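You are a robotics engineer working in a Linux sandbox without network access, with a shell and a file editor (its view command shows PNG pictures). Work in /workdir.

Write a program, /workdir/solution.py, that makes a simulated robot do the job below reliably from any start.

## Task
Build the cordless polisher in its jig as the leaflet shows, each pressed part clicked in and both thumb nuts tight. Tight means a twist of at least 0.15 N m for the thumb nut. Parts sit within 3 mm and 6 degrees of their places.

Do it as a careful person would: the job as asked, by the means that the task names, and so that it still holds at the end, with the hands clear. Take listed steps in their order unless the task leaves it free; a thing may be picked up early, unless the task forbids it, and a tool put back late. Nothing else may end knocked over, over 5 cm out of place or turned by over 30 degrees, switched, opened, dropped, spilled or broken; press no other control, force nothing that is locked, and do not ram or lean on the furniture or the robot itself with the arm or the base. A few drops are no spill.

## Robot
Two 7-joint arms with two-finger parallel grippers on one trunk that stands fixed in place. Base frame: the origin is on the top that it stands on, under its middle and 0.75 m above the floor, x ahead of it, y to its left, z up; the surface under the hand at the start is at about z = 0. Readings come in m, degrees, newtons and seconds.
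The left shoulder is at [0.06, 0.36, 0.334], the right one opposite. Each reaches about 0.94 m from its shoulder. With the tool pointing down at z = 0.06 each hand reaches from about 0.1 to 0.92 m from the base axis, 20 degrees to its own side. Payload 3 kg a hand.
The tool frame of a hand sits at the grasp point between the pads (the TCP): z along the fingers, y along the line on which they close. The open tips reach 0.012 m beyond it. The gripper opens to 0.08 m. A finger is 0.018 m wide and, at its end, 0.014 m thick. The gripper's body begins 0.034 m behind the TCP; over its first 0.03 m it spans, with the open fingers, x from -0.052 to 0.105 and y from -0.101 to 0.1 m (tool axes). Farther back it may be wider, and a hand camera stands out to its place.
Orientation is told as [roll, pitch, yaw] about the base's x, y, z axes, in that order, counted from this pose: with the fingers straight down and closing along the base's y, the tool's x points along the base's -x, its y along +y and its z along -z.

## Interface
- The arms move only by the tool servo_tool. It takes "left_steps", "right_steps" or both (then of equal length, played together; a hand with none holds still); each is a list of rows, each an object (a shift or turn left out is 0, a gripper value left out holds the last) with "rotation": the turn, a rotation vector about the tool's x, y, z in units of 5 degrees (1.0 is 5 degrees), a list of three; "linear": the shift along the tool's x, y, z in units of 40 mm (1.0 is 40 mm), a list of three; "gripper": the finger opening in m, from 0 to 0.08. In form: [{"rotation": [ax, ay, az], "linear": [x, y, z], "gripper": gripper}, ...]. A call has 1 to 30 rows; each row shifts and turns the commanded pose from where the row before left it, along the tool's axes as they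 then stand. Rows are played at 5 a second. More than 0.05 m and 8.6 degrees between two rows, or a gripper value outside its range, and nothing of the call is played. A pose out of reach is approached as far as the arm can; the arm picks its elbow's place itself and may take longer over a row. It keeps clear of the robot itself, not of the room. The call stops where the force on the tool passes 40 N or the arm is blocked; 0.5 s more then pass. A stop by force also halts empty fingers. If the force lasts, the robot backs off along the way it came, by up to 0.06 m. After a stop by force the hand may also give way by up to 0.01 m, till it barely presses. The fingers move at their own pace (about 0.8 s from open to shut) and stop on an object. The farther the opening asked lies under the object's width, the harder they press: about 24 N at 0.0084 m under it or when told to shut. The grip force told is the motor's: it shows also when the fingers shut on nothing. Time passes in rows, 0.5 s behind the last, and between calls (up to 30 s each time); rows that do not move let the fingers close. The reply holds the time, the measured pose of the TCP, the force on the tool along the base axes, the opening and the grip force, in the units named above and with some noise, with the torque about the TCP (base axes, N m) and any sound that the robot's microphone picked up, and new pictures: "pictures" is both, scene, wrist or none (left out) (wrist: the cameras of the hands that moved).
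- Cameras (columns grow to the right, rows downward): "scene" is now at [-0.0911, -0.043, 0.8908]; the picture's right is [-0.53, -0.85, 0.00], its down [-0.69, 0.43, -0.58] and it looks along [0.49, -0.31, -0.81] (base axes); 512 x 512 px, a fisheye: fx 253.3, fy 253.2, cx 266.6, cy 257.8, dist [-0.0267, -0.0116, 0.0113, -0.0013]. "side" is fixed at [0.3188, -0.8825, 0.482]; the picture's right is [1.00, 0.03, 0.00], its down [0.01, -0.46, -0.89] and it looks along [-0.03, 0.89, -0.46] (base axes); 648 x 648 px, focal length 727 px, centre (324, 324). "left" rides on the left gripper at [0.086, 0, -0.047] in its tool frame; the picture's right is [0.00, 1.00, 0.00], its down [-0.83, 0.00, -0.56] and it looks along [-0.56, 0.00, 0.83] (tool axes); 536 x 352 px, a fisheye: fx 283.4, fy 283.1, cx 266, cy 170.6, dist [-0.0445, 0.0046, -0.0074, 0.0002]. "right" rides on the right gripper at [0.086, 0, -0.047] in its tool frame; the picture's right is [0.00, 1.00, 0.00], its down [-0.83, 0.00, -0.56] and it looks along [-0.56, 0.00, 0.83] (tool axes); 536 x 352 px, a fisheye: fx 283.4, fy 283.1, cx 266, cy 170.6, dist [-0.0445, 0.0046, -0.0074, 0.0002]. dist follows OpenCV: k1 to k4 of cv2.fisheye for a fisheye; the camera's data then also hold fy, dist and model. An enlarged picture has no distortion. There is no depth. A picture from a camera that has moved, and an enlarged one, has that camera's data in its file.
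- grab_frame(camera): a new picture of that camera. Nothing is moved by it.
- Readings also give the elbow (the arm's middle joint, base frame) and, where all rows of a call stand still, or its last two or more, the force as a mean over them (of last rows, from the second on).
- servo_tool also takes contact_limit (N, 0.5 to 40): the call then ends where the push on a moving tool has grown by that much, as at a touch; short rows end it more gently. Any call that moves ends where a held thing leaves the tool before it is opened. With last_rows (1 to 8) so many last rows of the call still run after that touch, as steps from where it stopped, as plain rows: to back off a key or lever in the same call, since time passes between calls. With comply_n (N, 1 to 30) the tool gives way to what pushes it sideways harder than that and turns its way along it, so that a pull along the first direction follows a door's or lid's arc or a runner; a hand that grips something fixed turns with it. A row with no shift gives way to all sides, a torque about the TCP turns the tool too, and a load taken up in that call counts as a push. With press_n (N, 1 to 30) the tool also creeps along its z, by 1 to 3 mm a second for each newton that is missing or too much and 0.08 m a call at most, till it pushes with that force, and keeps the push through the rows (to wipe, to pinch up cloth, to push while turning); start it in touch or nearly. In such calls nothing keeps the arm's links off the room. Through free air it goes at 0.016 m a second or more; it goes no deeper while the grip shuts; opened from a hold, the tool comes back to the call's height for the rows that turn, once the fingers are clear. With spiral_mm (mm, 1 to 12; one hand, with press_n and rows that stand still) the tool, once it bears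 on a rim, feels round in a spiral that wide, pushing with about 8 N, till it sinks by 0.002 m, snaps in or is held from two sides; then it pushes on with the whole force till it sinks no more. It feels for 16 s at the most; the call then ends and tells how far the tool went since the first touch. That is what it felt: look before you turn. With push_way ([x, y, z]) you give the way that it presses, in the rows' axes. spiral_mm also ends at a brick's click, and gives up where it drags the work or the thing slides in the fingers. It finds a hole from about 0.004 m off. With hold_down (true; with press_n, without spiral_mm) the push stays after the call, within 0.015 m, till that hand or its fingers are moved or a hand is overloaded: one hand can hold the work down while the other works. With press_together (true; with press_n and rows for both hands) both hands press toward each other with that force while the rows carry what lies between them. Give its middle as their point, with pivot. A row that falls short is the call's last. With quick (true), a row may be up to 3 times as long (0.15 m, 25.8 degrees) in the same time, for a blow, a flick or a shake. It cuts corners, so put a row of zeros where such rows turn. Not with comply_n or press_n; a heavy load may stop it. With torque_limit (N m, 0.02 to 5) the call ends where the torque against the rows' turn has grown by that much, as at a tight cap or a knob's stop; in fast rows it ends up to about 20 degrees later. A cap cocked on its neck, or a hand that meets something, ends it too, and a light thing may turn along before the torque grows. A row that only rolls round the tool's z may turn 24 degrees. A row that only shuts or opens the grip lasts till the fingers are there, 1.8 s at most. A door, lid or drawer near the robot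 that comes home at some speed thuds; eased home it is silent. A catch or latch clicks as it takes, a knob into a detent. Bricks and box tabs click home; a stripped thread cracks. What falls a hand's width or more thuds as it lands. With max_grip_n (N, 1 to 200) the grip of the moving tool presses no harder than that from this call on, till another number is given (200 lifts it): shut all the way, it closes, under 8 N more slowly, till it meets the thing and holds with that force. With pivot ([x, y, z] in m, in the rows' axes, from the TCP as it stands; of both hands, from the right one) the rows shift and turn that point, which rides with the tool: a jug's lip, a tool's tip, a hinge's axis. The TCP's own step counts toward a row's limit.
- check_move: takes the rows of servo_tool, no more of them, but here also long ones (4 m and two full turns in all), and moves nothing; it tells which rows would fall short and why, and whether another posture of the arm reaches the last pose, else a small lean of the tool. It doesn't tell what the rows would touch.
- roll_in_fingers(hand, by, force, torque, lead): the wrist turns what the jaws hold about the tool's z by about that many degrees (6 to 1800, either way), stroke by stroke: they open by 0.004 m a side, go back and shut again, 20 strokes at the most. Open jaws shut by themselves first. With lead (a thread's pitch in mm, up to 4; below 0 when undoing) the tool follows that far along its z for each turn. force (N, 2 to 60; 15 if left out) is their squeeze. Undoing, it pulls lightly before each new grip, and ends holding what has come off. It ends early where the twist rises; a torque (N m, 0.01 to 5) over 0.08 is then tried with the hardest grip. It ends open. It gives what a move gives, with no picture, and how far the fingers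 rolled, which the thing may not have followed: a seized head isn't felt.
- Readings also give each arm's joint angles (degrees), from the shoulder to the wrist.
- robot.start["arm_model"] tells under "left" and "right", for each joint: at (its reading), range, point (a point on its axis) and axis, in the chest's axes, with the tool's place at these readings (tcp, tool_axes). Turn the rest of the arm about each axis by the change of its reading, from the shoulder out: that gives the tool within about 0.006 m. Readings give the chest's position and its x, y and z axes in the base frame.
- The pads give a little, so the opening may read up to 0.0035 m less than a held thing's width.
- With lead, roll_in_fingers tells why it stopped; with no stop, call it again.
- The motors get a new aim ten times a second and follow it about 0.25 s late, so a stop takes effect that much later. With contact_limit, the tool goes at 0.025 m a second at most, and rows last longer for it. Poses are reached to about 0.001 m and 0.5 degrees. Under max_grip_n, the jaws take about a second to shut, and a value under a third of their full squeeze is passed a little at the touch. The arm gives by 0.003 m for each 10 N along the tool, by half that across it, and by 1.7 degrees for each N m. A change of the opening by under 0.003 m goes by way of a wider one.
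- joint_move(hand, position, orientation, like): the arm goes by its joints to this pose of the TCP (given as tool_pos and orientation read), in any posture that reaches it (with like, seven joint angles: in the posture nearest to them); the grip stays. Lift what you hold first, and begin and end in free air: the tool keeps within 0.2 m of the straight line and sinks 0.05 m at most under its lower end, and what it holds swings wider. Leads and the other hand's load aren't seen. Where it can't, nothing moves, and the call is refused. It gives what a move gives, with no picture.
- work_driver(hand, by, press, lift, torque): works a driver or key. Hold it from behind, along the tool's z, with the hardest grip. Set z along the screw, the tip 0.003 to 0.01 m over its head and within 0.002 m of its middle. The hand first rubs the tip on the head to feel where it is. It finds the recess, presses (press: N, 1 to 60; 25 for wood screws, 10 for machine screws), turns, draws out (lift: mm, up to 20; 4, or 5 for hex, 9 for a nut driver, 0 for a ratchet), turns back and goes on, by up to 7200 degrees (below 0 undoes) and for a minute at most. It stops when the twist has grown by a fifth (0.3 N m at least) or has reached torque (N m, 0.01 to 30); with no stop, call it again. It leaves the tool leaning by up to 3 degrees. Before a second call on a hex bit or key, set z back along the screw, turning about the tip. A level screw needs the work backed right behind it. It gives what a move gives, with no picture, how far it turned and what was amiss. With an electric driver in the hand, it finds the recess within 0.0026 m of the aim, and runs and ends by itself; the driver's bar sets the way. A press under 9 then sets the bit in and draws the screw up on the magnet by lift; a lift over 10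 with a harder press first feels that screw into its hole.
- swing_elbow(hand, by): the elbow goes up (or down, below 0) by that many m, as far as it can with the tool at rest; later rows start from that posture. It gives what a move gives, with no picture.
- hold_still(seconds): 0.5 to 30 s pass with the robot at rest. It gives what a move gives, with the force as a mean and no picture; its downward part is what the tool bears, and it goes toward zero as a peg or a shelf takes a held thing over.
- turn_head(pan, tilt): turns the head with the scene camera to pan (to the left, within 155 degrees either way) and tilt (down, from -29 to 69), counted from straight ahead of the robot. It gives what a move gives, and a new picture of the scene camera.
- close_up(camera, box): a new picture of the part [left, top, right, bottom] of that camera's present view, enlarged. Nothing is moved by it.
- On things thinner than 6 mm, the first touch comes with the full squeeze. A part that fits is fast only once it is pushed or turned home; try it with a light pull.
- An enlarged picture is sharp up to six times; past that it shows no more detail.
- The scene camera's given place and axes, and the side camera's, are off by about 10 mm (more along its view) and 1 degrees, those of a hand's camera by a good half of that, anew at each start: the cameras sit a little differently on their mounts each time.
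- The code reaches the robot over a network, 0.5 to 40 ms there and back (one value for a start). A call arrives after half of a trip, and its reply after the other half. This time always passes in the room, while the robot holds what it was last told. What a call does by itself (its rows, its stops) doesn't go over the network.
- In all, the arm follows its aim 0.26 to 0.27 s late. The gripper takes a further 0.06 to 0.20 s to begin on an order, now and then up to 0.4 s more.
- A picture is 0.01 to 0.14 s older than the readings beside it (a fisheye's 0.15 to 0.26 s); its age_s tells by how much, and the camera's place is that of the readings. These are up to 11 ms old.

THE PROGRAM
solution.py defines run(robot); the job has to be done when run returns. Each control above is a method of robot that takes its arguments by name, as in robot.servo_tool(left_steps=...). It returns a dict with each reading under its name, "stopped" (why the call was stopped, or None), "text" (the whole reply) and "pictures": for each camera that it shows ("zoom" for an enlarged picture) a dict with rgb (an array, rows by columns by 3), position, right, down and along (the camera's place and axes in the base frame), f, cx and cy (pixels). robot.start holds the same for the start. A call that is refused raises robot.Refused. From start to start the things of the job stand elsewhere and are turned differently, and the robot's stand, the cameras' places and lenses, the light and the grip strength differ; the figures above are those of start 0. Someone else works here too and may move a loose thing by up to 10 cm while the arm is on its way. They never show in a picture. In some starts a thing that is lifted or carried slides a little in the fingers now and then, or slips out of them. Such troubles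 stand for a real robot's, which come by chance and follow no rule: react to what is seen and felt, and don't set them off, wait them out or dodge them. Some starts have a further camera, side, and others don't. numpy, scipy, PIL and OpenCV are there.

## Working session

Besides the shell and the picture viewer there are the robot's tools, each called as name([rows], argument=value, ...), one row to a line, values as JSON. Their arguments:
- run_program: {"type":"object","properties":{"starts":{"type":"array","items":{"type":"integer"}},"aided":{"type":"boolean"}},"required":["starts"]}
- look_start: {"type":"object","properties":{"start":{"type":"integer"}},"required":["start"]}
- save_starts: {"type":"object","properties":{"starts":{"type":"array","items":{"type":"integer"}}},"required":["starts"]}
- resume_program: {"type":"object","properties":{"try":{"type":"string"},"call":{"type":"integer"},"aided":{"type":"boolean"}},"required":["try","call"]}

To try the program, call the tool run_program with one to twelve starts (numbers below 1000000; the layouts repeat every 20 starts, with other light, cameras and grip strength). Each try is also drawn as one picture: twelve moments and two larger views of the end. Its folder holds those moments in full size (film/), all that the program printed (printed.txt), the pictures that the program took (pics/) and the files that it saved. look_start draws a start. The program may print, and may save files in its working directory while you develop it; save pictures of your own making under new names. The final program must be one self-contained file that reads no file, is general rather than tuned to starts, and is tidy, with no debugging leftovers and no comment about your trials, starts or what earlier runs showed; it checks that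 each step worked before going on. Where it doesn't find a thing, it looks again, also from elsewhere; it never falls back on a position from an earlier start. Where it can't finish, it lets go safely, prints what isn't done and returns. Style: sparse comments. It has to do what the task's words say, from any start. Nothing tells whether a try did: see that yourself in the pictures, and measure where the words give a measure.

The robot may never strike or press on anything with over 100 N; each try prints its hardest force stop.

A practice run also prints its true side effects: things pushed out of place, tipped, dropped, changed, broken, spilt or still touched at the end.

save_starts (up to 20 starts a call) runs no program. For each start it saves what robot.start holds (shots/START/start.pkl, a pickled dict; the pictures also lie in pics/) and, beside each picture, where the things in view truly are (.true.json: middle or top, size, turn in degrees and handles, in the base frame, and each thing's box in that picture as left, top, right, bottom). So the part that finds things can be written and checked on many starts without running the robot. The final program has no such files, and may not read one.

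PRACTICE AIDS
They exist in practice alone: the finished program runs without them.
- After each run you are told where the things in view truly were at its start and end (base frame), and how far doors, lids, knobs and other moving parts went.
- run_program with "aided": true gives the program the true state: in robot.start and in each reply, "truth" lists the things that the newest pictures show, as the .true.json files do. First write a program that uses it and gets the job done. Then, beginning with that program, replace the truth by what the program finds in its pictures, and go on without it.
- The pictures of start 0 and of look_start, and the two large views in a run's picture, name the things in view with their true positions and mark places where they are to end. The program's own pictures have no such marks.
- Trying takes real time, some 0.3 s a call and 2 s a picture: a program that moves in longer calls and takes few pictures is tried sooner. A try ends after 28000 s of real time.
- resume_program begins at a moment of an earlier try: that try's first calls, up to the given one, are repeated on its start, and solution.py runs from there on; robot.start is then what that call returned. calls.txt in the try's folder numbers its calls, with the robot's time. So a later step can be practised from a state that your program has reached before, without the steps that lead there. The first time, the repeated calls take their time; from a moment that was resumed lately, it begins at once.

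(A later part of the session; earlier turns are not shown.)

```bash
cd /workdir; sed -n 1,330p dev/p3_job.py
```

```text
# ---------------------------------------------------------------- the job

@dataclass(eq=False)
class Step:
    """Heights are those of the part's underside above the mat, except `tip`, which counts from that underside."""
    name: str
    kind: str
    u: float          # place along the housing
    seat: float
    entry: float      # where it would stand on the rim of its seat, or on its pin
    width: float      # between the fingers
    tip: float        # fingertips when it is held
    clicks: bool = False
    pin: Shape = None
    turns: tuple = (0, 180)   # hand's yaw against the housing when it is put in
    offset: float = 0.0       # grip along the part
    leans: tuple = (0, -8, -16)

    @property
    def height(self):
        return max(solid[:, 2].max() for solid in SHAPES[self.kind].solids)


STEPS = [
    Step('ball bearing', 'bearing', SPINDLE_U, 4, 10, 26, 6, turns=(90, 270)),
    Step('geared spindle', 'spindle', SPINDLE_U, 4.3, 15, 8, 34, True),
    Step('spindle bush', 'bush', SPINDLE_U, 20.3, 62.3, 18, 3, pin=SPINDLE_PIN),
    Step('motor', 'motor', POCKETS['motor'][0], 4, 11, 28, 7, turns=(0,), offset=-11, leans=(-8, -16)),
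    Step('switch', 'switch', POCKETS['switch'][0], 4, 11, 24, 11, True),
    Step('speed control', 'speed', POCKETS['speed'][0], 4, 11, 36, 12, True),
    Step('battery pack', 'battery', POCKETS['battery'][0], 4, 11, 38, 11),
    Step('top shell', 'lid', 0, RIM_Z, 41, 56, 9, leans=(0,)),
    Step('first thumb nut', 'nut', STUD_US[0], LID_Z, 47, 19.5, 3, pin=STUD_PIN, leans=(0,)),
    Step('second thumb nut', 'nut', STUD_US[1], LID_Z, 47, 19.5, 3, pin=STUD_PIN, leans=(0,)),
    Step('power button', 'button', POCKETS['switch'][0], 38.2, 47, 17, 3, True, STEM_PIN),
    Step('speed wheel', 'wheel', POCKETS['speed'][0], 38.7, 47, 16, 3, True, STEM_PIN),
    Step('balance ring', 'ring', SPINDLE_U, LID_Z, 62.3, 32, 3, pin=SPINDLE_PIN),
    Step('backing plate', 'plate', SPINDLE_U, 50, 62.3, 50, 8, True, SPINDLE_PIN),
    Step('polishing pad', 'pad', SPINDLE_U, 71, 77, 56, 8, True, PLATE_PIN),
]
JIG = np.vstack([fill(274, 56, RIM_Z, step=4), fill(164, 78, 12, step=4), fill(298, 34, 12, step=4)]
                + [circle(3, 47, u) for u in STUD_US])
HOVER = 85.0
LIKELY, SURE = 0.58, 0.85


def bulk(kind):
    """Points on the upper side of a part."""
    shape = SHAPES[kind]
    points = np.vstack([shape.face, *shape.solids] + [rim[::3, :3] for rim in shape.rims])
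    return np.vstack([points, fill(274, 56, 24, step=5)]) if kind == 'lid' else points


def aligned(kind, T, like):
    """The same pose of a part, counted with the heading nearest to that of `like`."""
    period = SHAPES[kind].period
    return flat(T[:3, 3], heading(like) + (wrap(heading(T) - heading(like), period) if period else 0))


def alike(kind, a, b):
    return np.linalg.norm((a - b)[:3, 3]) < 4 and abs(wrap(heading(aligned(kind, a, b)) - heading(b))) < 5


def near(a, b):
    return np.hypot(*(a - b)[:2, 3]) < 12


class Job:
    def __init__(self, robot):
        self.link = Link(robot)
        self.arms = [Arm(self.link, hand) for hand in ('left', 'right')]
        self.arm = self.housing = None
        self.sightings = {kind: [] for kind in SHAPES}
        self.fixtures = []
        self.done = []
        self.held = self.held_look = self.home = None

    @property
    def mat(self):
        return self.housing[2, 3]

    def seat(self, step):
        return self.housing @ flat([step.u, 0, step.seat])

    # -------------------------------------------------------- getting about

    def use(self, arm):
        if arm is not self.arm:
            if self.arm:
                self.arm.rise(300)
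                self.arm.park()
            self.arm = arm
            arm.come(330)
        elif abs(arm.reading('joint angles')[[2, 4]]).max() > 25:
            arm.rise(160)
            arm.come(200)

    def safe_height(self, below=TIP):
        tallest = max([60] + [step.seat + step.height for step in self.done])
        return 6 + tallest + 12 + below if self.housing is None else self.mat + tallest + 12 + below

    def way_to(self, goal, below=TIP):
        z, here = self.safe_height(below), self.arm.tool
        way = [at_height(here, z)] * int(here[2, 3] < z - 3) + [at_height(goal, z)] * int(goal[2, 3] < z - 3)
        return way + [goal]

    # -------------------------------------------------------- finding things

    def begin(self):
        for arm in self.arms:
            arm.rise(420)
        self.arms[1].park()
        guess = self.first_glance()
        for arm in self.arms:
            self.use(arm)
            self.measure_housing(guess if self.housing is None else self.housing)
            for u in (70, 190, 300):
                self.survey(u, 0, [kind for kind in SHAPES if not self.sure_of(kind)])

    def first_glance(self):
        for pan, tilt in ((0, 67), (-30, 60), (30, 60), (0, 50)):
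            guess = spot_housing(View(self.link('turn_head', pan=pan, tilt=tilt)['pictures']['scene']))
            if guess is not None:
                return guess
        raise Trouble('the lower shell was not found')

    def outward(self, housing):
        """The housing's middle, with x along it toward this arm's side."""
        return housing @ flat([0, 0, 0], 0 if housing[1, 0] * self.arm.side > 0 else 180)

    def measure_housing(self, guess):
        arm, views, poses = self.arm, [], []
        stations = [(60, -90, 0), (-60, 0, -22), (60, 0, 15), (-60, 90, 0)]
        for i, (u, turn, lean) in enumerate(stations + [(0, turn + 20, lean) for _, turn, lean in stations]):
            line = self.outward(guess)
            target = apply(line, [u, 0, 12])
            axes = hand_pose(target, heading(line) + turn * arm.side, lean)[:3, :3]
            goal = pose(target - axes @ (CAMERA_AT + 185 * CAMERA_AXES[:, 2]), axes)
            if not arm.reaches([goal]):
                continue
            arm.move(goal, rest=2)
            tag('cal')  #DEV
            view = arm.look(target, 78)
            T, support = find_housing(view, guess)
            log('cal view', desc(T), round(support, 2))  #DEV
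            if support > 0.4:
                views.append(view)
                poses.append(T)
                guess = T
            if len(views) >= 4:
                arm.mount, housing, supports = calibrate(views, poses, None if self.housing is None else self.mat)
                log('CAL', arm.hand, arm.mount, desc(housing), np.array(supports))  #DEV
                if min(supports) > 0.5:
                    break
                del views[np.argmin(supports)], poses[np.argmin(supports)]
        else:
            raise Trouble(f'the {arm.hand} camera could not measure the lower shell')
        if self.housing is None:
            arm.mount, housing, _ = calibrate(views, poses, self.feel_mat(housing))
            log('CAL', arm.hand, arm.mount, desc(housing), np.array(_))  #DEV
        self.housing = housing
        beside = np.vstack([fill(200, 6, 0, step=4) + [0, v, 0] for v in (-50, 50)])
        arm.white = np.median(np.vstack([view.colours(apply(housing, beside)) for view in views]), 0)

    def feel_mat(self, housing):
        """The mat's height, from a touch on the floor of the battery pocket."""
        arm, floor = self.arm, apply(housing, [POCKETS['battery'][0], 0, FLOOR_Z + TIP])
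        goal = hand_pose(floor + 8 * UP, heading(self.outward(housing)))
        arm.move(*self.way_to(goal), step=25, opening=0)
        touched = arm.descend(floor[2] - 4, 4, 1)
        off = arm.tool[2, 3] - floor[2]
        log('   floor', touched, '%.2f' % (housing[2, 3] + off), arm.reading('force'))  #DEV
        arm.rise(self.safe_height())
        arm.grip(80)
        return housing[2, 3] + off * (touched and abs(off) < 2.5)

    def measure_studs(self):
        """Sets the housing's pose by its two studs."""
        found = []
        for u in STUD_US:
            foot = self.housing @ flat([u, 0, 0])
            goal = hand_pose(foot[:3, 3] + (45 + HOVER) * UP, heading(self.outward(self.housing)))
            self.arm.move(*self.way_to(goal), rest=2)
            found.append(self.find_pin(STUD_PIN, foot, 42))
        if all(T is not None for T in found):
            first, second = (T[:3, 3] for T in found)
            way = (first - second) / np.linalg.norm(first - second)
            self.housing = flat((first + second - sum(STUD_US) * way) / 2, np.degrees(np.arctan2(way[1], way[0])))
            log('   studs', desc(self.housing), '%.1f' % np.linalg.norm(first - second))  #DEV

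    def find_pin(self, shape, foot, height):
        tag('pin', height, foot)  #DEV
        T, support = fit([self.arm.look(foot[:3, 3] + height * UP, 25)], shape, foot, [2, 2, 0, 0, 0, 0])
        log('   pin', round(support, 2), (T - foot)[:2, 3], T[:2, 3])  #DEV
        return T if support > 0.55 else None

    def survey(self, u, v, kinds):
        """Looks out along the mat from a place given against the housing."""
        line = self.outward(self.housing)
        goal = hand_pose(apply(line, [u, v, 185]), heading(line))
        if self.arm.reaches([goal]):
            self.arm.move(goal, rest=2)
            self.search_here(kinds)

    def search_here(self, kinds, floors=None):
        tag('survey')  #DEV
        view = self.arm.look_around()
        origin, ahead = view.camera[:3, 3], -self.arm.tool[:3, 0] * [1, 1, 0]
        for kind in kinds:
            for floor in floors or [self.mat]:
                middle = origin * [1, 1, 0] + ahead * 0.55 * origin[2] + floor * UP
                for merit, T in find(view, kind, middle, 0.7 * origin[2]):
                    self.remember(kind, merit, T)

    def remember(self, kind, merit, T):
        """Each spot is taken for the part that it looks most like."""
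        taken = [self.seat(step) for step in self.done] + self.fixtures
        taken += [other for known in self.sightings.values() for better, other in known if better >= merit]
        if merit >= LIKELY and not any(near(T, other) for other in taken):
            self.forget(T)
            self.sightings[kind] = sorted(self.sightings[kind] + [(merit, T)], key=lambda known: -known[0])

    def forget(self, T):
        for known in self.sightings.values():
            known[:] = [(merit, other) for merit, other in known if not near(T, other)]

    def sure_of(self, kind):
        return sum(merit > SURE for merit, _ in self.sightings[kind]) >= sum(step.kind == kind for step in STEPS)

    def wanted(self, kind):
        return [T for _, T in self.sightings[kind][:sum(s.kind == kind and s not in self.done for s in STEPS)]]

    def locate(self, step):
        """Where the part was last seen; failing that, it is looked for from here and then all over."""
        if not self.sightings[step.kind]:
            self.arm.move(at_height(self.arm.tool, 200), rest=2)
            self.search_here([step.kind], [self.mat, 0])
        for arm in sorted(self.arms, key=lambda arm: arm is not self.arm):
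            for u, v in ((60, 0), (190, 0), (320, 0), (400, 0), (130, 70), (260, 70), (260, -60), (130, -60)):
                if not self.sightings[step.kind]:
                    self.use(arm)
                    self.survey(u, v * arm.side, [step.kind])
        if not self.sightings[step.kind]:
            raise Trouble(f'the {step.name} was not found')
        return min(self.wanted(step.kind), key=lambda T: np.linalg.norm((T - self.seat(step))[:2, 3]))

    def look_at(self, step, T):
        radius = min(np.hypot(*bulk(step.kind)[:, :2].T).max(), 60)
        return self.arm.look(T[:3, 3] + step.height / 2 * UP, radius + step.height / 3 + 12)

    def inspect(self, step, T):
        """A close look at a loose part. Gives its pose, or None if it is not there, and the view."""
        tag('inspect', step.kind, T)  #DEV
        view = self.look_at(step, T)
        found = find(view, step.kind, T[:3, 3], 15, T)
        log('   inspect', [(round(float(m), 2), desc(T)) for m, T in found[:1]], np.array([m for m, T in found[1:3]]))  #DEV
        self.forget(T)
        if not found or found[0][0] < LIKELY:
            return None, view
        self.forget(found[0][1])
        self.sightings[step.kind].insert(0, (1.0, found[0][1]))
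        return found[0][1], view

    def pinpoint(self, step, T, first):
        """A second look from lower down tells whether the part is still there and how high it stands."""
        tag('second', step.kind, T)  #DEV
        shape, views = SHAPES[step.kind], [first, self.look_at(step, T)]
        ray = T[:3, 3] + step.height * UP - first.camera[:3, 3]
        turn = 3 * bool(shape.period)
        fits = [fit(views, shape, moved(T, ray * rise / ray[2]), [3, 3, 3, 0, 0, turn]) for rise in (0, -6, 6)]
        free = T = max(fits, key=lambda f: f[1])[0]
        if abs(T[2, 3] - self.mat) < 2.5:
            T = fit(views, shape, at_height(T, self.mat), [2, 2, 0, 0, 0, turn])[0]
        support = fit(views[1:], shape, T, [0.5, 0.5, 0, 0, 0, 0], (0.8, 0.5))[1]
        log('   second', round(support, 2), desc(T), 'free z %.1f' % free[2, 3], DEV.truth(step, T))  #DEV
        return T if support > 0.45 else None

    # -------------------------------------------------------- picking up

    def obstacles(self, T):
        points = [apply(self.housing, JIG)] + [apply(holder, circle(12, 10)) for holder in self.fixtures]
        points += [apply(self.seat(step), bulk(step.kind)) for step in self.done]
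        points += [apply(other, bulk(kind)) for kind in SHAPES for other in self.wanted(kind) if not near(other, T)]
        points = np.vstack(points)
        return points[np.hypot(*(points - T[:3, 3])[:, :2].T) < 150]

    def placing_turn(self, step):
        arm, along = self.arm, heading(self.housing)
        if step.kind == 'nut':
            return self.stroke_start(step) - along
        return min(step.turns, key=lambda turn: abs(arm.side * arm.unwound(along + turn) - 120))

    def grasp(self, step, T, yaw, lean):
        height = step.tip + TIP * np.cos(np.radians(lean)) + 9 * abs(np.sin(np.radians(lean)))
        return hand_pose(apply(T, [step.offset, 0, height]), yaw, lean)

    def plan(self, step, T):
        """The best grasp that is free and in reach, as (yaw, lean, opening), or None."""
        arm, points, options = self.arm, self.obstacles(T), []
        period = SHAPES[step.kind].period
        yaws = heading(T) + self.placing_turn(step) + np.arange(0, 360, period) if period else np.arange(0, 360, 15)
        for yaw, lean, spare in product(yaws, step.leans, (14, 8)):
            tool = self.grasp(step, T, yaw, lean)
            room = clearance(tool, step.width + spare, points)
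            twist = arm.side * arm.unwound(yaw) - arm.bearing(T[:3, 3])
            outreach = apply(tool, [[105, 0, -40], [0, 101, -40], [0, -101, -40]])[:, 0].max() - self.housing[0, 3]
            if room > 1 and -105 < twist < 195:
                cost = max(0, 7 - room) + abs(lean) / 4 + abs(twist - 50) / 50 + (14 - spare) / 3 + max(0, outreach - 110) / 20
                options.append((cost, yaw, lean, step.width + spare))
        for margin in (3, 0):
            tried = set()
            for _, yaw, lean, opening in sorted(options):
                if (yaw, lean) not in tried and len(tried) < 30:
                    tried.add((yaw, lean))
                    tool = self.grasp(step, T, yaw, lean)
                    about = [moved(tool, margin * np.array(d)) for d in ((-1, 1, -0.5), (-1, -1, -0.5))]
                    if arm.reaches(self.way_to(moved(tool, HOVER * UP)) + [tool] + about):
                        log('   plan', round(arm.unwound(yaw), 1), lean, opening, 'margin', margin, 'tried', len(tried), 'room %.1f' % clearance(tool, opening, points))  #DEV
                        return yaw, lean, opening
        return None

    def arms_for(self, T):
        return sorted(self.arms, key=lambda arm: -np.linalg.norm(T[:2, 3] - arm.foot) - 150 * (arm is self.arm))

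    def approach(self, step):
        """Brings the open fingers over the part. Gives the part's pose, the grasp and the opening."""
        clear = (min(step.height - step.tip, 14) + 3) * UP
        for _ in range(8):
```

```bash
cd /workdir; sed -n 330,610p dev/p3_job.py; cat dev/tv.py dev/ed.py dev/exp.py dev/mont.py
```

```text
        for _ in range(8):
            T = self.locate(step)
            for arm in self.arms_for(T):
                self.use(arm)
                choice = self.plan(step, T)
                if choice:
                    break
            else:
                log('   no grasp', desc(T))  #DEV
                self.forget(T)
                continue
            yaw, lean, opening = choice
            turn = yaw - heading(T)
            arm.move(*self.way_to(moved(self.grasp(step, T, yaw, lean), HOVER * UP)), opening=opening, rest=2)
            seen, view = self.inspect(step, T)
            if seen is None or not alike(step.kind, seen, T):
                continue
            seen = aligned(step.kind, seen, T)
            arm.move(moved(self.grasp(step, seen, heading(seen) + turn, lean), clear), step=25, rest=1)
            T = self.pinpoint(step, seen, view)
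            if T is None:
                self.forget(seen)
                continue
            tool = self.grasp(step, T, heading(T) + turn, lean)
            arm.settle(moved(tool, clear), within=0.6)
            return T, tool, opening
        raise Trouble(f'no way was found to take the {step.name}')

    def pick(self, step):
        T, tool, opening = self.approach(step)
        arm = self.arm
        if arm.descend(tool[2, 3], 5, 4) and arm.tool[2, 3] > tool[2, 3] + 2:
            raise Trouble(f'the fingers met something on their way to the {step.name}')
        arm.grip(0)
        log('   grip', (arm.tool - tool)[:3, 3], 'gap %.1f' % arm.gap, arm.reading('gripper_force'))  #DEV
        self.forget(T)
        if not arm.holds(step.width):
            raise Trouble(f'the fingers did not close on the {step.name}')
        T = flat(T[:3, 3], arm.angles(arm.tool)[0] - self.placing_turn(step))
        self.held, self.home = np.linalg.inv(arm.tool) @ T, T
        self.held[1, 3] = 0
        self.held_look = self.see_held(step, self.held)[0]
        if step.kind == 'spindle':
            self.fixtures.append(T)
        arm.rise(self.safe_height(tool[2, 3] - T[2, 3]), gently=15)

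    # -------------------------------------------------------- putting in

    def see_held(self, step, expected):
        """The pose of the part in the hand as the hand's camera sees it, and how well it fits."""
        tag('hold', step.kind, expected)  #DEV
        view, fits = self.arm.look_between_fingers(), []
        for x, z, pitch in [(0, 0, 0)] + list(product((0, -4, 4), (0, 4, 8), (0, -12, 12)))[1:]:
            guess = view.tool @ pose([x, 0, z], rot('y', pitch)) @ expected
            fits.append(fit([view], SHAPES[step.kind], guess, [2, 0.3, 2, 0.3, 4, 0.5], axes=view.tool[:3, :3]))
            if fits[0][1] > 0.75:
                break
        T, support = max(fits, key=lambda f: f[1])
        D = np.linalg.inv(view.tool) @ T  #DEV
        log('   hold', len(fits), round(support, 2), (D - expected)[:3, 3], Rot.from_matrix(D[:3, :3] @ expected[:3, :3].T).as_rotvec(degrees=True), DEV.truth(step, view.tool @ self.held))  #DEV
        return np.linalg.inv(view.tool) @ T, support

    def check_hold(self, step):
        """Makes sure that the part is still between the fingers, and follows it if it has slid."""
        if not self.arm.holds(step.width):
            raise Trouble(f'the {step.name} is no longer held properly')
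        look, support = self.see_held(step, self.held_look)
        slide = look @ np.linalg.inv(self.held_look)
        shift = np.linalg.norm((look - self.held_look)[:3, 3])
        tilt = np.degrees(Rot.from_matrix(slide[:3, :3]).magnitude())
        if support < 0.5:
            raise Trouble(f'the {step.name} is not seen in the hand')
        if shift > 1.5 or tilt > 3:
            log('   SLID %.1f %.1f' % (shift, tilt))  #DEV
            self.held, self.held_look = slide @ self.held, look

    def aim(self, step):
        """Looks where exactly the part has to go."""
        arm, seat = self.arm, self.seat(step)
        if step.pin:
            T = self.find_pin(step.pin, at_height(seat, self.mat), step.entry - 5)
            return seat if T is None else at_height(T, seat[2, 3])
        if step.kind != 'lid':
            tag('seat', step.kind, self.housing)  #DEV
            view = arm.look(seat[:3, 3], 55)
            T, support = fit([view], HOUSING, self.housing, [1, 1, 0, 0, 0, 0.1], (1.5, 1.2, 0.8, 0.5, 0.5))
            log('   housing', round(support, 2), desc(T))  #DEV
            if support > 0.22:
                self.housing = T
        return self.seat(step)

    def insert(self, step):
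        """Puts the held part in as far as the fingers can take it. Gives how high it then stands over its seat."""
        arm, below = self.arm, np.linalg.norm(self.held[:3, 3])
        hover = max(self.mat + step.entry + HOVER, self.safe_height(below))
        arm.move(*self.way_to(at_height(self.seat(step) @ np.linalg.inv(self.held), hover), below), rest=2)
        self.check_hold(step)
        goal = self.aim(step) @ np.linalg.inv(self.held)

        def level(height):
            return goal[2, 3] + height - step.seat

        def height():
            return arm.tool[2, 3] - level(0)
        above = at_height(goal, level(step.entry + 3.5))
        arm.move(above, step=25)
        arm.settle(above, apply(self.held, [[u, 0, 0] for u in ((110, -124) if step.kind == 'lid' else (0,))]))
        self.link.heard('snap')
        lowest = max(step.seat - 2.5, RIM_Z + 0.8 - step.tip)
        inside = max(step.entry - 4, lowest)
        arm.descend(level(inside), 4)
        log('   entry %.1f' % (height() - step.entry), arm.reading('force'))  #DEV
        if height() > inside + 1.5:
            arm.feel_for_hole()
            log('   SPIRAL %.1f' % (height() - step.entry), (arm.tool - goal)[:2, 3])  #DEV
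        if height() > step.entry - 2:
            raise Trouble(f'the {step.name} did not go in')
        for tries_left in () if step.kind == 'nut' else (2, 1, 0):
            arm.descend(level(max(step.seat + 4, lowest)), 6, 3)
            arm.descend(level(lowest), 8)
            log('   seat %.1f' % (height() - step.seat), arm.reading('force'), (arm.tool - goal)[:2, 3])  #DEV
            if height() < step.seat + 5:
                break
            if not tries_left:
                raise Trouble(f'the {step.name} stuck on its way in')
            arm.feel_for_hole()
            log('   SPIRAL %.1f' % (height() - step.seat), (arm.tool - goal)[:2, 3])  #DEV
        return height() - step.seat

    def release(self, step):
        self.held = None
        self.arm.grip(step.width + 9)
        self.arm.rise(self.mat + step.seat + step.height + TIP + 12, gently=10)

    def tamp(self, step, limits=(8, 14, 22)):
        """Presses a part home with the fingertips. Gives how high it then stands over its seat."""
        arm, top = self.arm, apply(self.seat(step), [70 * (step.kind == 'lid'), 0, step.height + TIP])
        opening = 11 if step.kind in ('bush', 'ring') else 0
        along = heading(self.housing)
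        goal = hand_pose(top + 12 * UP, along + 90 * round((arm.angles(arm.tool)[0] - along) / 90))
        if near(arm.tool, goal) and arm.tool[2, 3] < goal[2, 3] + 10:
            arm.move(goal, opening=opening, rest=3)
        else:
            arm.move(*self.way_to(goal), opening=opening)
        arm.settle(goal, within=0.8)
        for limit in limits:
            arm.descend(top[2] - 6, limit)
            proud = arm.tool[2, 3] - top[2]
            log('   tamp', step.kind, limit, '%.1f' % proud, arm.reading('force'))  #DEV
            if proud < 0.8:
                break
        arm.rise(goal[2, 3])
        return proud

    def looks_placed(self, step):
        arm, seat = self.arm, self.seat(step)
        goal = moved(arm.tool, seat[:3, 3] + (step.height + HOVER) * UP - arm.tool[:3, 3])
        arm.move(*self.way_to(goal), opening=50, rest=2)
        tag('placed', step.kind, seat)  #DEV
        view, shape = self.look_at(step, seat), SHAPES[step.kind]
        T, support = fit([view], shape, seat, [1, 1, 0, 0, 0, 0.5 * bool(shape.period)])
        log('   placed', round(support, 2), (T - seat)[:2, 3], '%.2f' % wrap(heading(T) - heading(seat)), 'app %.2f' % appearance(view, step.kind, T), DEV.truth(step, seat))  #DEV
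        return support * appearance(view, step.kind, T) > 0.5 and np.linalg.norm((T - seat)[:3, 3]) < 2.8

    # -------------------------------------------------------- thumb nuts

    def stroke_start(self, step):
        arm = self.arm
        return arm.side * arm.bearing(self.seat(step)[:3, 3]) + (190 if arm.side > 0 else 100)

    def regrip(self, step, stud, yaw, tip, opening):
        """Lets go of the nut, turns back clear of the stems beside it and takes hold again."""
        arm = self.arm
        back = yaw - arm.angles(arm.tool)[0]
        arm.play([{'gripper': (step.width + 6.5) / 1000}, {}] + arm.plumb(arm.tool[2, 3] - self.mat - 62, 10) + roll(-back))
        goal = hand_pose(np.r_[stud, self.mat + tip + TIP], yaw)
        arm.play(arm.rows([goal]) + [{}, {'gripper': opening / 1000}])

    def screw(self, step):
        arm, stud, start = self.arm, (self.arm.tool @ self.held)[:2, 3], self.stroke_start(step)
        arm.play([{}] * 4, press_n=4, comply_n=2)
        self.held = None
        for torque in (0.22, 0.22, 0.18):
            for stroke in range(10):
                if stroke:
                    self.regrip(step, stud, start, 42, step.width - 5)
                stopped = arm.play(roll(280, 0.8 if stroke else 1.2), torque_limit=0.1)
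                log('   stroke', stroke, stopped, arm.tool[:3, 3], round(arm.angles(arm.tool)[0]), 'gap %.1f' % arm.gap, arm.reading('gripper_force'))  #DEV
                if stopped:
                    break
            self.regrip(step, stud, heading(self.outward(self.housing)) + 30, 39.5, 0)
            reply = self.link('roll_in_fingers', hand=arm.hand, by=120, force=24, torque=torque, lead=1.0)
            log('   roll', [l for l in reply['text'].splitlines() if 'rolled' in l or 'stopped' in l])  #DEV
            if 'rose to the torque' in reply['text']:
                return
            self.regrip(step, stud, start, 42, step.width - 5)
        raise Trouble(f'the {step.name} did not get tight')

    # -------------------------------------------------------- the steps

    def secure(self, always=False):
        """Presses every stack of clicked parts again for as long as one of them is heard to pop loose."""
        stacks = [[step for step in self.done if step.u == u and step.clicks] for u in (SPINDLE_U, 0, -27)]
        for _ in range(4):
            if not self.link.heard('pop') and not always:
                return
            always = False
            for stack in filter(None, stacks):
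                if self.tamp(stack[-1], (10, 20)) > 2.5:
                    raise Trouble(f'the {stack[-1].name} stands too high')
        raise Trouble('a pressed part keeps coming loose')

    def build(self, step):
        if step.kind == 'lid':
            self.use(self.arms_for(self.locate(step))[0])
            self.measure_studs()
        self.pick(step)
        proud = self.insert(step)
        if step.kind == 'nut':
            self.screw(step)
        self.release(step)
        self.done.append(step)
        if proud > 1.2 or step.clicks and not self.link.heard('snap') or not self.looks_placed(step):
            proud = self.tamp(step)
            if abs(proud) > 2:
                self.done.pop()
                self.remember(step.kind, 1.0, moved(self.seat(step), max(proud, 0) * UP))
                raise Trouble(f'the {step.name} is not in its place')
        self.secure(always=step is STEPS[-1])

    def recover(self, step):
        """Frees the hand: a part that it still holds goes back to where it came from."""
        arm = self.arm
        if self.held is not None and arm.gap > 3 and arm.reading('gripper_force') > 3:
            below, back = np.linalg.norm(self.held[:3, 3]) + 10, self.home @ np.linalg.inv(self.held)
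            arm.rise(self.safe_height(below), gently=20)
            arm.move(*self.way_to(moved(back, 20 * UP), below))
            arm.settle(moved(back, 20 * UP))
            arm.descend(back[2, 3] - 3, 4, 3)
            self.sightings[step.kind].insert(0, (1.0, self.home))
        self.held = None
        arm.grip(max(arm.gap + 6, step.width + 9))
        arm.rise(self.safe_height(), gently=20)

    def run(self):
        if not DEV.restore(self):  #DEV
          self.begin()
        for step in STEPS:
            if step in self.done: continue  #DEV
            DEV.save(self, step)  #DEV
            for tries_left in (3, 2, 1, 0):
                try:
                    self.build(step)
                    break
                except Trouble as trouble:
                    print(f'{step.name}: {trouble}')
                    log('TROUBLE', trouble)  #DEV
                    self.recover(step)
                    if not tries_left or step in self.done:
                        raise


def roll(angle, lead=0.0):
    """Rows that turn the tool clockwise about its own axis while it advances by `lead`."""
    count = int(np.ceil(abs(angle) / 23.9))
    return [{'rotation': [0, 0, angle / count / 5], 'linear': [0, 0, lead / count / 40]} for _ in range(count)]


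def run(robot):
    job = Job(robot)
    try:
        job.run()
    except Trouble as trouble:
        print('Stopped:', trouble)
        print('Not done:', ', '.join(step.name for step in STEPS if step not in job.done))
    if job.arm:
        job.arm.rise(250)
import sys,glob,pickle,time; sys.path.insert(0,'/workdir/dev')
from p1_vision import *
from mont import mont
np.set_printoptions(suppress=True,precision=2,linewidth=200)
def ld(f,mount=np.zeros(6),white=None):
    p=pickle.load(open(f,'rb')); t=p.get('tcp'); 
    if t is not None and abs(t).max()<5: t=t*1000
    v=View(p,t,mount,white); v.name=f.split('/')[-1][:-4]; return v
def desc(T): return f"{T[:3,3]} {heading(T):.2f}"
def draw(v,shape,T,im=None,crop=False):
    im=v.lens['rgb'][...,::-1].copy() if im is None else im
    m=Match(v,shape,T,.5); s=m.support(T); uv=v.project(apply(T,m.points)); k=1
    if crop and len(uv):
        c=(uv.min(0)+uv.max(0))/2; h=np.ptp(uv,axis=0).max()/2+12; k=268/h
        im=cv2.warpAffine(im,np.array([[k,0,268-k*c[0]],[0,k,268-k*c[1]]]),(536,536),flags=cv2.INTER_CUBIC); uv=(uv-c)*k+268
    for u,w in zip(uv,s): cv2.circle(im,(int(u[0]*16),int(u[1]*16)),24 if crop else 16,(0,255,0) if w>.5 else (255,0,255),-1,cv2.LINE_AA,4)
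    return im
TRUE=dict(bearing=(307,155),spindle=(232,155),bush=(227,215),motor=(227,280),ring=(227,355),speed=(307,215),switch=(307,270),battery=(302,355),wheel=(209,60),button=(209,-120),nut=(227,-210),nut2=(227,-265),plate=(230,-345),pad=(230,-430),lid=(316,-327))
def recs(run):
    out=[]
    with open(f'/workdir/runs/{run}/views.pkl','rb') as f:
        while True:
            try: out.append(pickle.load(f))
            except EOFError: break
    return out
def mk(r,mount=None,white=None):
    v=View(dict(r['lens'],rgb=cv2.imdecode(r['jpg'],1)),r['tcp'],r['mount'] if mount is None else mount,r['white'] if white is None else white); v.r=r; v.name=f"{r['call']} {r['tag'][0]}"; return v
def bgr(v): return v.lens['rgb'][...,::-1].copy()
def dataset(kinds=None):
    """kind -> [(view, true pose)] of loose parts"""
    C=pickle.load(open('/workdir/dev/cal3.pkl','rb')); C4=pickle.load(open('/workdir/dev/cal4.pkl','rb')); D={k:[] for k in SHAPES}
    for f in sorted(glob.glob('/workdir/runs/006_start0/[RL]_*_[ab].pkl')):
        h,n,ab=f.split('/')[-1][:-4].split('_'); k='lid' if n[:3]=='top' else n
        D[k].append((ld(f,C[h][0],C[h][2]),flat(np.r_[TRUE[k],6],90)))
    for s in (1,2,3,4):
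        nuts=0
        for r in recs(f'021_start{s}'):
            if r['tag'][0]=='inspect' and (s,r['hand'])!=(4,'right'):
                k=r['tag'][1]; key=k
                if k=='nut': key='nut2' if nuts else 'nut'; nuts+=1
                D[k].append((mk(r,C4[s,r['hand']][0]),flat(np.r_[TRUE[key],6],90)))
    return D
class Ed:
    def __init__(s,f): s.p='/workdir/dev/'+f; s.s=open(s.p).read()
    def r(s,a,b,n=1):
        assert s.s.count(a)>=1,('missing',a[:80]); assert n==0 or s.s.count(a)==n,('count',s.s.count(a),a[:80])
        s.s=s.s.replace(a,b); return s
    def between(s,a,b,new):
        i=s.s.index(a); j=s.s.index(b,i+1); s.s=s.s[:i]+new+s.s[j:]; return s
    def w(s): open(s.p,'w').write(s.s)
"""exp.py file : dev build with run() replaced by the file's"""
import sys,subprocess
subprocess.run([sys.executable,'/workdir/dev/build.py','dev']+sys.argv[2:])
s=open('/workdir/solution.py').read()+open(sys.argv[1]).read()
compile(s,'x','exec'); open('/workdir/solution.py','w').write(s)
import sys,cv2,numpy as np
def mont(files,out,cols=4,size=400,labels=None):
    ims=[]
    for i,f in enumerate(files):
        im=cv2.imread(f) if isinstance(f,str) else f
        s=size/max(im.shape[:2]); im=cv2.resize(im,None,fx=s,fy=s,interpolation=cv2.INTER_AREA)
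        c=np.zeros((size,size,3),'uint8'); c[:im.shape[0],:im.shape[1]]=im[:size,:size]
        t=labels[i] if labels else (f.split('/')[-1][:-4] if isinstance(f,str) else '')
        cv2.putText(c,t,(4,14),0,.45,(0,255,255),1,cv2.LINE_AA); ims.append(c)
    while len(ims)%cols: ims.append(np.zeros_like(ims[0]))
    cv2.imwrite(out,np.vstack([np.hstack(ims[i:i+cols]) for i in range(0,len(ims),cols)]))
if __name__=='__main__':
    mont(sys.argv[4:],sys.argv[1],int(sys.argv[2]),int(sys.argv[3]))
```

```bash
cd /workdir; ls runs | tail -20; for s in 5 6 7 9 12; do echo "--- $s"; grep -E "cal view|CAL|floor" runs/022_start$s/log.txt; done; echo; grep -E "cal view|CAL|floor" runs/023_start12/log.txt | head -30
```

```text
014_start0
015_start0
016_start0
017_start0
018_start0
019_start0
020_start0
021_start1
021_start2
021_start3
021_start4
022_start10
022_start11
022_start12
022_start5
022_start6
022_start7
022_start8
022_start9
023_start12
--- 5
  13 cal view [266.82 -26.52  11.36] 89.83 0.85
  19 cal view [275.35 -23.82   9.26] 89.95 0.78
  23 cal view [275.32 -26.7   11.58] 89.80 0.81
  29 cal view [276.59 -33.7   11.77] 89.98 0.88
  29 CAL left [-2.89  2.49  6.93  0.38 -0.21 -0.14] [271.61 -30.08   6.2 ] 89.87 [0.85 0.78 0.8  0.89]
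  38    floor True 6.00 [-0.7 -0.6  0.3]
  40 CAL left [-2.88  2.25  7.11  0.34 -0.22 -0.14] [271.61 -30.07   6.  ] 89.87 [0.85 0.77 0.8  0.89]
  88 cal view [271.   -34.57  -3.45] 90.30 0.91
  95 cal view [275.31 -27.08  -3.31] 90.19 0.8
 100 cal view [275.54 -32.98  -3.4 ] 90.39 0.84
 105 cal view [272.38 -26.53  -3.35] 90.25 0.93
 105 CAL right [ 3.42  6.65 -7.56  0.16  0.12  0.24] [271.54 -30.42   6.  ] 90.17 [0.88 0.77 0.58 0.92]
--- 6
  13 cal view [274.03 -21.61   9.7 ] 90.60 0.95
  19 cal view [281.13 -31.43  10.21] 90.56 0.79
  24 cal view [280.61 -34.03   7.91] 90.46 0.9
  29 cal view [270.24 -38.59   9.79] 90.67 0.95
  29 CAL left [-7.73 -3.4   2.56  0.43 -0.27  0.22] [272.1  -30.12   4.46] 90.18 [0.94 0.7  0.9  0.95]
  38    floor True 6.20 [-1.2  0.6  0. ]
  41 CAL left [-7.65 -2.75  1.13  0.32 -0.29  0.19] [272.09 -30.13   6.2 ] 90.20 [0.94 0.79 0.64 0.94]
  87 cal view [269.26 -24.     2.28] 90.14 0.92
  94 cal view [265.83 -31.65   1.51] 90.33 0.8
  98 cal view [265.86 -33.76   4.08] 89.99 0.87
 104 cal view [275.19 -36.19   2.3 ] 90.03 0.96
 104 CAL right [-4.28  3.48 -1.15 -0.26 -0.52 -0.3 ] [272.07 -30.12   6.2 ] 90.07 [0.9  0.79 0.87 0.96]
--- 7
  13 cal view [279.63 -28.61  -3.05] 90.02 0.97
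  20 cal view [273.1  -40.82   0.31] 90.02 0.81
  24 cal view [273.08 -35.3   -5.62] 89.92 0.93
  29 cal view [264.04 -31.54  -3.11] 90.09 0.96
  29 CAL left [ -0.89  -1.1  -12.47   0.01  -0.12  -0.07] [271.79 -30.06   6.23] 89.97 [0.93 0.8  0.91 0.95]
  39    floor True 6.20 [-0.7  0.8  1.1]
  41 CAL left [ -0.9   -1.14 -12.44   0.    -0.12  -0.07] [271.79 -30.06   6.2 ] 89.97 [0.93 0.8  0.91 0.96]
  89 cal view [263.75 -21.3    8.12] 89.81 0.94
  96 cal view [263.9  -38.16   5.75] 89.87 0.85
 101 cal view [263.28 -35.93  10.91] 89.67 0.88
 106 cal view [279.71 -38.58   8.89] 89.62 0.97
 106 CAL right [-7.52  3.61  6.69 -0.38 -0.   -0.51] [271.33 -29.25   6.2 ] 90.13 [0.78 0.77 0.86 0.67]
--- 9
  13 cal view [280.06 -24.22  -5.74] 90.17 0.87
  18 cal view [277.65 -42.4   -1.09] 90.15 0.74
  23 cal view [277.45 -35.33  -7.56] 90.02 0.91
  28 cal view [263.51 -35.42  -4.96] 90.23 0.91
  28 CAL left [ -4.81   0.38 -15.44   0.13  -0.26  -0.07] [271.68 -30.18   6.74] 89.99 [0.82 0.72 0.9  0.7 ]
  38    floor True 6.40 [ 0.6  0.3 -0.6]
  40 CAL left [ -4.78  -0.2  -15.01   0.02  -0.26  -0.07] [271.72 -30.14   6.4 ] 89.98 [0.81 0.7  0.89 0.75]
  89 cal view [268.57 -25.68   7.7 ] 89.58 0.93
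  96 cal view [268.34 -33.01   6.65] 89.42 0.8
 101 cal view [267.13 -32.17   7.41] 89.56 0.91
 106 cal view [275.26 -34.23   7.71] 89.48 0.91
 106 CAL right [-5.9   2.64  2.68  0.29  0.53 -0.41] [271.9  -29.92   6.4 ] 90.10 [0.92 0.79 0.9  0.9 ]
--- 12
  14 cal view [267.69 -28.05   9.3 ] 90.60 0.89
  20 cal view [274.45 -25.88   6.57] 90.62 0.75
  24 cal view [273.08 -27.15   9.62] 90.42 0.83
  30 cal view [275.94 -31.86   8.98] 90.63 0.9
  30 CAL left [ 0.15  0.65  4.2  -0.22 -0.63  0.36] [271.76 -29.88   6.01] 89.93 [0.89 0.72 0.8  0.9 ]
  38    floor True 6.10 [-1.3  0.2  1.2]
  41 CAL left [ 0.14  0.75  4.11 -0.2  -0.63  0.36] [271.76 -29.88   6.1 ] 89.92 [0.88 0.72 0.8  0.89]
  88 cal view [270.83 -26.56   1.51] 89.88 0.85
  96 cal view [268.28 -28.2    2.91] 89.91 0.72
 100 cal view [267.94 -31.13   2.27] 89.94 0.82
 105 cal view [271.81 -33.53   2.49] 89.80 0.93
 105 CAL right [-3.57  4.72 -3.68  0.64  0.15 -0.18] [271.05 -29.76   6.1 ] 90.07 [0.81 0.58 0.8  0.73]
```

```bash
cd /workdir; cat runs/022_start10/log.txt | cut -c1-200 | sed -n 12,150p
```

```text
 104 CAL right [ 1.88  5.75  8.18 -0.4  -0.03 -0.01] [271.74 -29.99   6.1 ] 90.06 [0.88 0.87 0.79 0.94]
 128 == ball bearing call 54
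 128    seen {'bearing': [(0.94, [307, 155])], 'spindle': [(0.81, [231, 156])], 'bush': [(0.91, [227, 215])], 'motor': [(0.73, [226, 280])], 'switch': [(0.86, [307, 270])], 'speed': [(0.86, [307, 215]
 135    plan 45.0 0 40 margin 3 tried 1 room 10.8
 138    inspect [(0.99, '[307.15 155.02   6.1 ] 0.00')] [0.99 0.09]
 140    second 0.99 [307.15 155.13   6.1 ] 0.00 free z 6.5 TRUE-off [-0.15 -0.13  0.35] yaw -90.0 tilt 0
 140    settle 0 [0.31 0.1  0.2 ]
 142    grip [ 0.15 -0.33  0.2 ] gap 24.9 33.5
 142    hold 1 0.97 [-0.25 -0.03 -0.1 ] [-0.26  0.13  0.11] TRUE-off [0.66 0.1  0.35] yaw -90.0 tilt 0
 148    hold 1 0.97 [-0.2  -0.    0.38] [-0.04 -0.12  0.07] TRUE-off [-0.4  -0.21 -0.45] yaw 39.0 tilt 0
 148    housing 0.87 [271.68 -30.09   6.1 ] 90.05
 152    settle 4 [0.29 0.44 0.4 ]
 153    entry -0.3 [ 0.8 -0.1  2.1]
 157    SPIRAL -3.3 [0.71 0.06]
 157    seat 2.7 [ 1.1 -1.4  1.1] [0.71 0.06]
 161    settle 0 [-0.27  0.11  0.5 ]
 164    tamp bearing 8 -0.1 [-0.2  0.3  0. ]
 164 == geared spindle call 79
 164    plan 120.0 0 22 margin 3 tried 1 room 37.2
 168    inspect [(0.77, '[231.91 154.89   6.1 ] 0.00')] [0.76 0.36]
 169    second 0.89 [231.9  155.15   6.1 ] 0.00 free z 6.5 TRUE-off [ 0.1  -0.15 -0.1 ] yaw -90.0 tilt 0
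 169    settle 0 [-0.34  0.13 -0.6 ]
 172    grip [ 0.6   0.15 -0.3 ] gap 7.5 33.9
 172    hold 1 0.86 [0.19 0.04 0.22] [-0.06  1.68 -0.01] TRUE-off [-0.52 -0.5  -0.1 ] yaw -90.0 tilt 0
 175    hold 1 0.76 [ 0.08 -0.06  0.57] [0.05 1.85 0.  ] TRUE-off [-0.54 -0.43 -0.7 ] yaw -120.0 tilt 0
 175    housing 0.74 [271.95 -29.2    6.1 ] 90.40
 179    settle 3 [-0.29 -0.27 -0.1 ]
 181    entry -3.7 [ 0.2  0.2 -0.2]
 183    *** heard: snap call 98
 183    seat 0.1 [0.  0.1 0.6] [0.19 0.07]
 187    placed 0.88 [ 0.12 -0.2 ] 0.00 app 1.00 TRUE-off [-0.17 -0.8  -0.4 ] yaw -120.0 tilt 0
 187 == spindle bush call 102
 187    plan 150.0 0 32 margin 3 tried 1 room 7.0
 189    inspect [(0.97, '[226.91 215.12   6.1 ] 0.00')] [0.97 0.39]
 191    second 0.95 [226.95 215.07   6.1 ] 0.00 free z 5.7 TRUE-off [ 0.05 -0.07  0.  ] yaw -90.0 tilt 0
 193    settle 2 [-0.4  -0.38 -0.3 ]
 195    grip [0.65 1.03 0.7 ] gap 16.2 33.7
 195    hold 1 0.85 [-2.39  0.07  0.12] [-0.31 -1.12 -0.05] TRUE-off [-1.52  0.91  1.  ] yaw -99.0 tilt 2
 199    hold 1 0.89 [ 0.38 -0.04 -0.22] [-0.37 -0.04 -0.02] TRUE-off [-0.06  1.08  0.3 ] yaw -159.0 tilt 2
 199    pin 0.81 [-0.18 -0.05] [270.99  80.75]
 202    settle 2 [ 0.32 -0.22  0.1 ]
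 203    entry -0.6 [ 0.3  0.6 -0.3]
 211    SPIRAL -42.7 [-0.32 -1.19]
 212    seat -0.8 [ 0.  -2.3  6.1] [-0.32 -1.19]
 215    placed 0.82 [-0.47 -0.19] 0.00 app 1.00 TRUE-off [-0.17  0.2  -0.3 ] yaw -158.0 tilt 0
 215 == motor call 126
 215    plan 89.5 -16 42 margin 3 tried 2 room 10.3
 217    inspect [(0.75, '[227.45 280.12   6.1 ] 89.47')] [0.73 0.68]
 220    second 0.6 [227.   280.05   6.1 ] 88.70 free z 5.6 TRUE-off [-0.11 -0.05  0.  ] yaw -90.0 tilt 0
 223    settle 3 [ 0.29 -0.39 -0.37]
 226    grip [-0.25  0.15  0.19] gap 27.0 34.4
 226    hold 1 0.78 [-0.39 -0.04 -0.31] [-0.19 -0.31 -0.4 ] TRUE-off [ 0.24 -0.03  0.03] yaw -91.0 tilt 0
 230    hold 1 0.76 [-0.16  0.01  0.14] [ 0.15 -0.09 -0.  ] TRUE-off [-0.12 -0.23  0.33] yaw -89.0 tilt 0
 230    housing 0.72 [271.96 -29.51   6.1 ] 90.49
 231    settle 0 [-0.22 -0.07 -0.9 ]
 233    entry -3.3 [ 0.2 -0.4 -0.8]
 234    seat 2.6 [ 0.3 -0.2 -0.6] [ 0.3  -0.03]
 238    settle 0 [-0.25 -0.31  0.3 ]
 241    tamp motor 8 0.2 [-0.2 -0.6  1. ]
 241 == switch call 150
 241    plan 89.3 0 38 margin 3 tried 1 room 14.2
 244    inspect [(0.96, '[306.84 270.29   6.1 ] 90.35')] [0.96 0.28]
 246    second 0.96 [306.9  270.31   6.1 ] 90.50 free z 5.0 TRUE-off [ 0.1  -0.31  0.4 ] yaw -90.0 tilt 0
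 246    settle 0 [-0.46 -0.23 -0.6 ]
 248    grip [ 1.4  -0.31 -0.5 ] gap 23.0 34.3
 248    hold 1 0.88 [-0.24 -0.09 -0.12] [ 0.52 -0.02 -0.72] TRUE-off [-0.42 -0.31  0.39] yaw -90.0 tilt 1
 253    hold 1 0.84 [ 0.56 -0.06 -0.33] [0.11 0.5  0.09] TRUE-off [-0.41 -0.21  0.29] yaw -89.0 tilt 0
 253    housing 0.78 [271.83 -29.22   6.1 ] 90.45
 255    settle 2 [ 0.19 -0.25 -0.11]
 257    entry -4.2 [ 0.   1.4 -0.6]
 258    *** heard: snap call 167
 258    seat 0.2 [ 0.  -2.   4.5] [-0.03  0.13]
 262    placed 0.92 [-0.17  0.26] 0.12 app 1.00 TRUE-off [-0.04  0.22  0.4 ] yaw -90.0 tilt 0
 262 == speed control call 171
 262    plan 89.7 0 50 margin 3 tried 1 room 30.1
 265    inspect [(0.94, '[308.02 215.41   6.1 ] 90.19')] [0.94 0.39]
 267    second 0.53 [307.98 215.36   6.1 ] 90.18 free z 5.2 TRUE-off [-0.98 -0.36  0.4 ] yaw -90.0 tilt 0
 270    settle 3 [-0.14  0.66  0.2 ]
 272    grip [-0.48 -0.06  0.8 ] gap 34.8 33.7
 272    hold 1 0.9 [ 0.1  -0.13 -0.36] [0.38 0.34 0.01] TRUE-off [-0.58 -0.35  0.4 ] yaw -90.0 tilt 0
 276    hold 1 0.93 [ 0.04  0.07 -0.26] [-0.09 -1.83  0.19] TRUE-off [-0.48 -0.46  0.6 ] yaw -90.0 tilt 0
 276    housing 0.61 [271.72 -29.29   6.1 ] 90.40
 278    settle 0 [-0.17 -0.05  0.1 ]
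 279    entry -3.6 [ 0.   0.2 -0.5]
 281    *** heard: snap call 189
 281    seat -0.1 [ 0.9 -0.4 -0.1] [0.37 0.05]
 285    placed 0.89 [0.06 0.16] -0.02 app 1.00 TRUE-off [ 0.28 -0.71  0.4 ] yaw -90.0 tilt 0
 285 == battery pack call 193
 285    plan 89.5 0 52 margin 3 tried 1 room 18.2
 288    inspect [(0.98, '[302.17 355.05   6.1 ] 90.24')] [0.98 0.5 ]
 291    second 0.91 [302.13 355.11   6.1 ] 90.22 free z 6.0 TRUE-off [-0.13 -0.11  0.  ] yaw -90.0 tilt 0
 292    settle 2 [0.31 0.21 0.5 ]
 295    grip [-0.53 -0.11  0.4 ] gap 37.4 34.0
 295    hold 1 0.97 [ 0.04 -0.18 -0.5 ] [0.01 0.06 0.5 ] TRUE-off [ 0.6  -0.08 -0.01] yaw -90.0 tilt 0
 300    hold 1 0.98 [ 0.02 -0.02  0.27] [0.15 0.22 0.04] TRUE-off [-0.18  0.1  -0.1 ] yaw -90.0 tilt 0
 300    housing 0.3 [271.68 -29.68   6.1 ] 90.49
 302    settle 1 [-0.21 -0.28 -0.21]
 304    entry -3.7 [ 0.6  0.4 -0.4]
 305    seat 0.2 [0.  0.2 1.2] [0.39 0.08]
 309    placed 0.77 [0.38 0.57] -0.16 app 1.00 TRUE-off [ 0.65 -0.32  0.  ] yaw -90.0 tilt 0
 309 == top shell call 215
 309    seen {'bearing': [], 'spindle': [], 'bush': [], 'motor': [], 'switch': [], 'speed': [], 'battery': [], 'lid': [(0.89, [318, -327]), (0.66, [318, -297])], 'nut': [(0.99, [228, -210]), (0.98, [2
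 320    pin 0.99 [-0.08 -0.33] [271.34   0.99]
 321    pin 0.75 [ 0.   -0.36] [ 272.74 -154.04]
 321    studs [271.62 -30.03   6.1 ] 90.52 155.0
 321    plan -89.5 0 70 margin 3 tried 1 room 9.8
 324    inspect [(0.87, '[ 315.98 -327.71    6.1 ] 90.56')] [0.87 0.86]
 325    second 0.99 [ 315.84 -327.65    6.1 ] 90.50 free z 5.7 TRUE-off [ 0.16  0.65 -0.1 ] yaw -90.0 tilt 0
 327    settle 2 [0.24 0.48 0.1 ]
 330    grip [-0.04 -0.55  0.3 ] gap 55.3 33.8
 330    hold 1 0.96 [ 1.04 -0.28 -0.75] [-0.21  0.07  0.37] TRUE-off [ 0.26  0.64 -0.1 ] yaw -90.0 tilt 0
 332    STOP servo_tool stopped in row 5 (left hand): the held thing left the tool; the commanded pose is now the measured one
 332 TROUBLE stopped in row 5 (left hand): the held thing left the tool; the commanded pose is now the measured one
 336    pin 0.97 [ 0.06 -0.05] [271.4    0.92]
 338    pin 0.66 [-0.22 -0.07] [ 272.51 -154.1 ]
 338    studs [271.63 -30.09   6.1 ] 90.41 155.0
 346    no grasp [ 317.78 -296.53    6.1 ] -89.69
 383    plan -88.2 0 70 margin 3 tried 1 room 8.9
 387    inspect [(0.89, '[ 314.44 -327.75    6.1 ] 91.80')] [0.89 0.89]
 388    second 1.0 [ 314.2  -327.62    6.1 ] 91.82 free z 7.0 TRUE-off [ 0.8   0.62 -0.1 ] yaw -89.0 tilt 0
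 390    settle 1 [ 0.1  0.2 -0.4]
 392    grip [ 0.3   0.12 -0.7 ] gap 55.4 34.1
 392    hold 1 1.0 [ 1.11 -0.31 -0.4 ] [-0.22  0.14  0.55] TRUE-off [-0.5   0.61 -0.1 ] yaw -89.0 tilt 0
 397    hold 1 0.99 [ 0.08 -0.03 -0.  ] [0.04 0.07 0.03] TRUE-off [ 0.27  1.04 -0.3 ] yaw -91.0 tilt 0
 400    settle 3 [0.41 0.12 0.   0.45 0.12 0.  ]
 402    *** heard: pop call 291
 402    entry -4.1 [ 0.4  0.  -0.8]
 406    seat 0.0 [0.5 0.4 5.8] [-0.13  0.48]
 410    placed 0.7 [-0.23 -1.14] -0.10 app 1.00 TRUE-off [ 0.37  1.09 -0.1 ] yaw -90.0 tilt 0
 411    settle 0 [ 0.72 -0.33  0.7 ]
 414    *** heard: snap call 299
 414    tamp spindle 10 0.0 [-0.4 -0.7  0.9]
 416    settle 0 [-0.27  0.69 -0.9 ]
 418    tamp speed 10 0.3 [0.4 0.  0.2]
 420    settle 0 [ 0.22 -0.43  0.6 ]
 423    tamp switch 10 0.4 [-0.1  0.1  0.3]
 424 == first thumb nut call 306
 424    plan -105.0 0 33.5 margin 3 tried 1 room 8.1
 426    inspect [(0.95, '[ 227.01 -210.17    6.1 ] 0.00')] [0.95 0.36]
```

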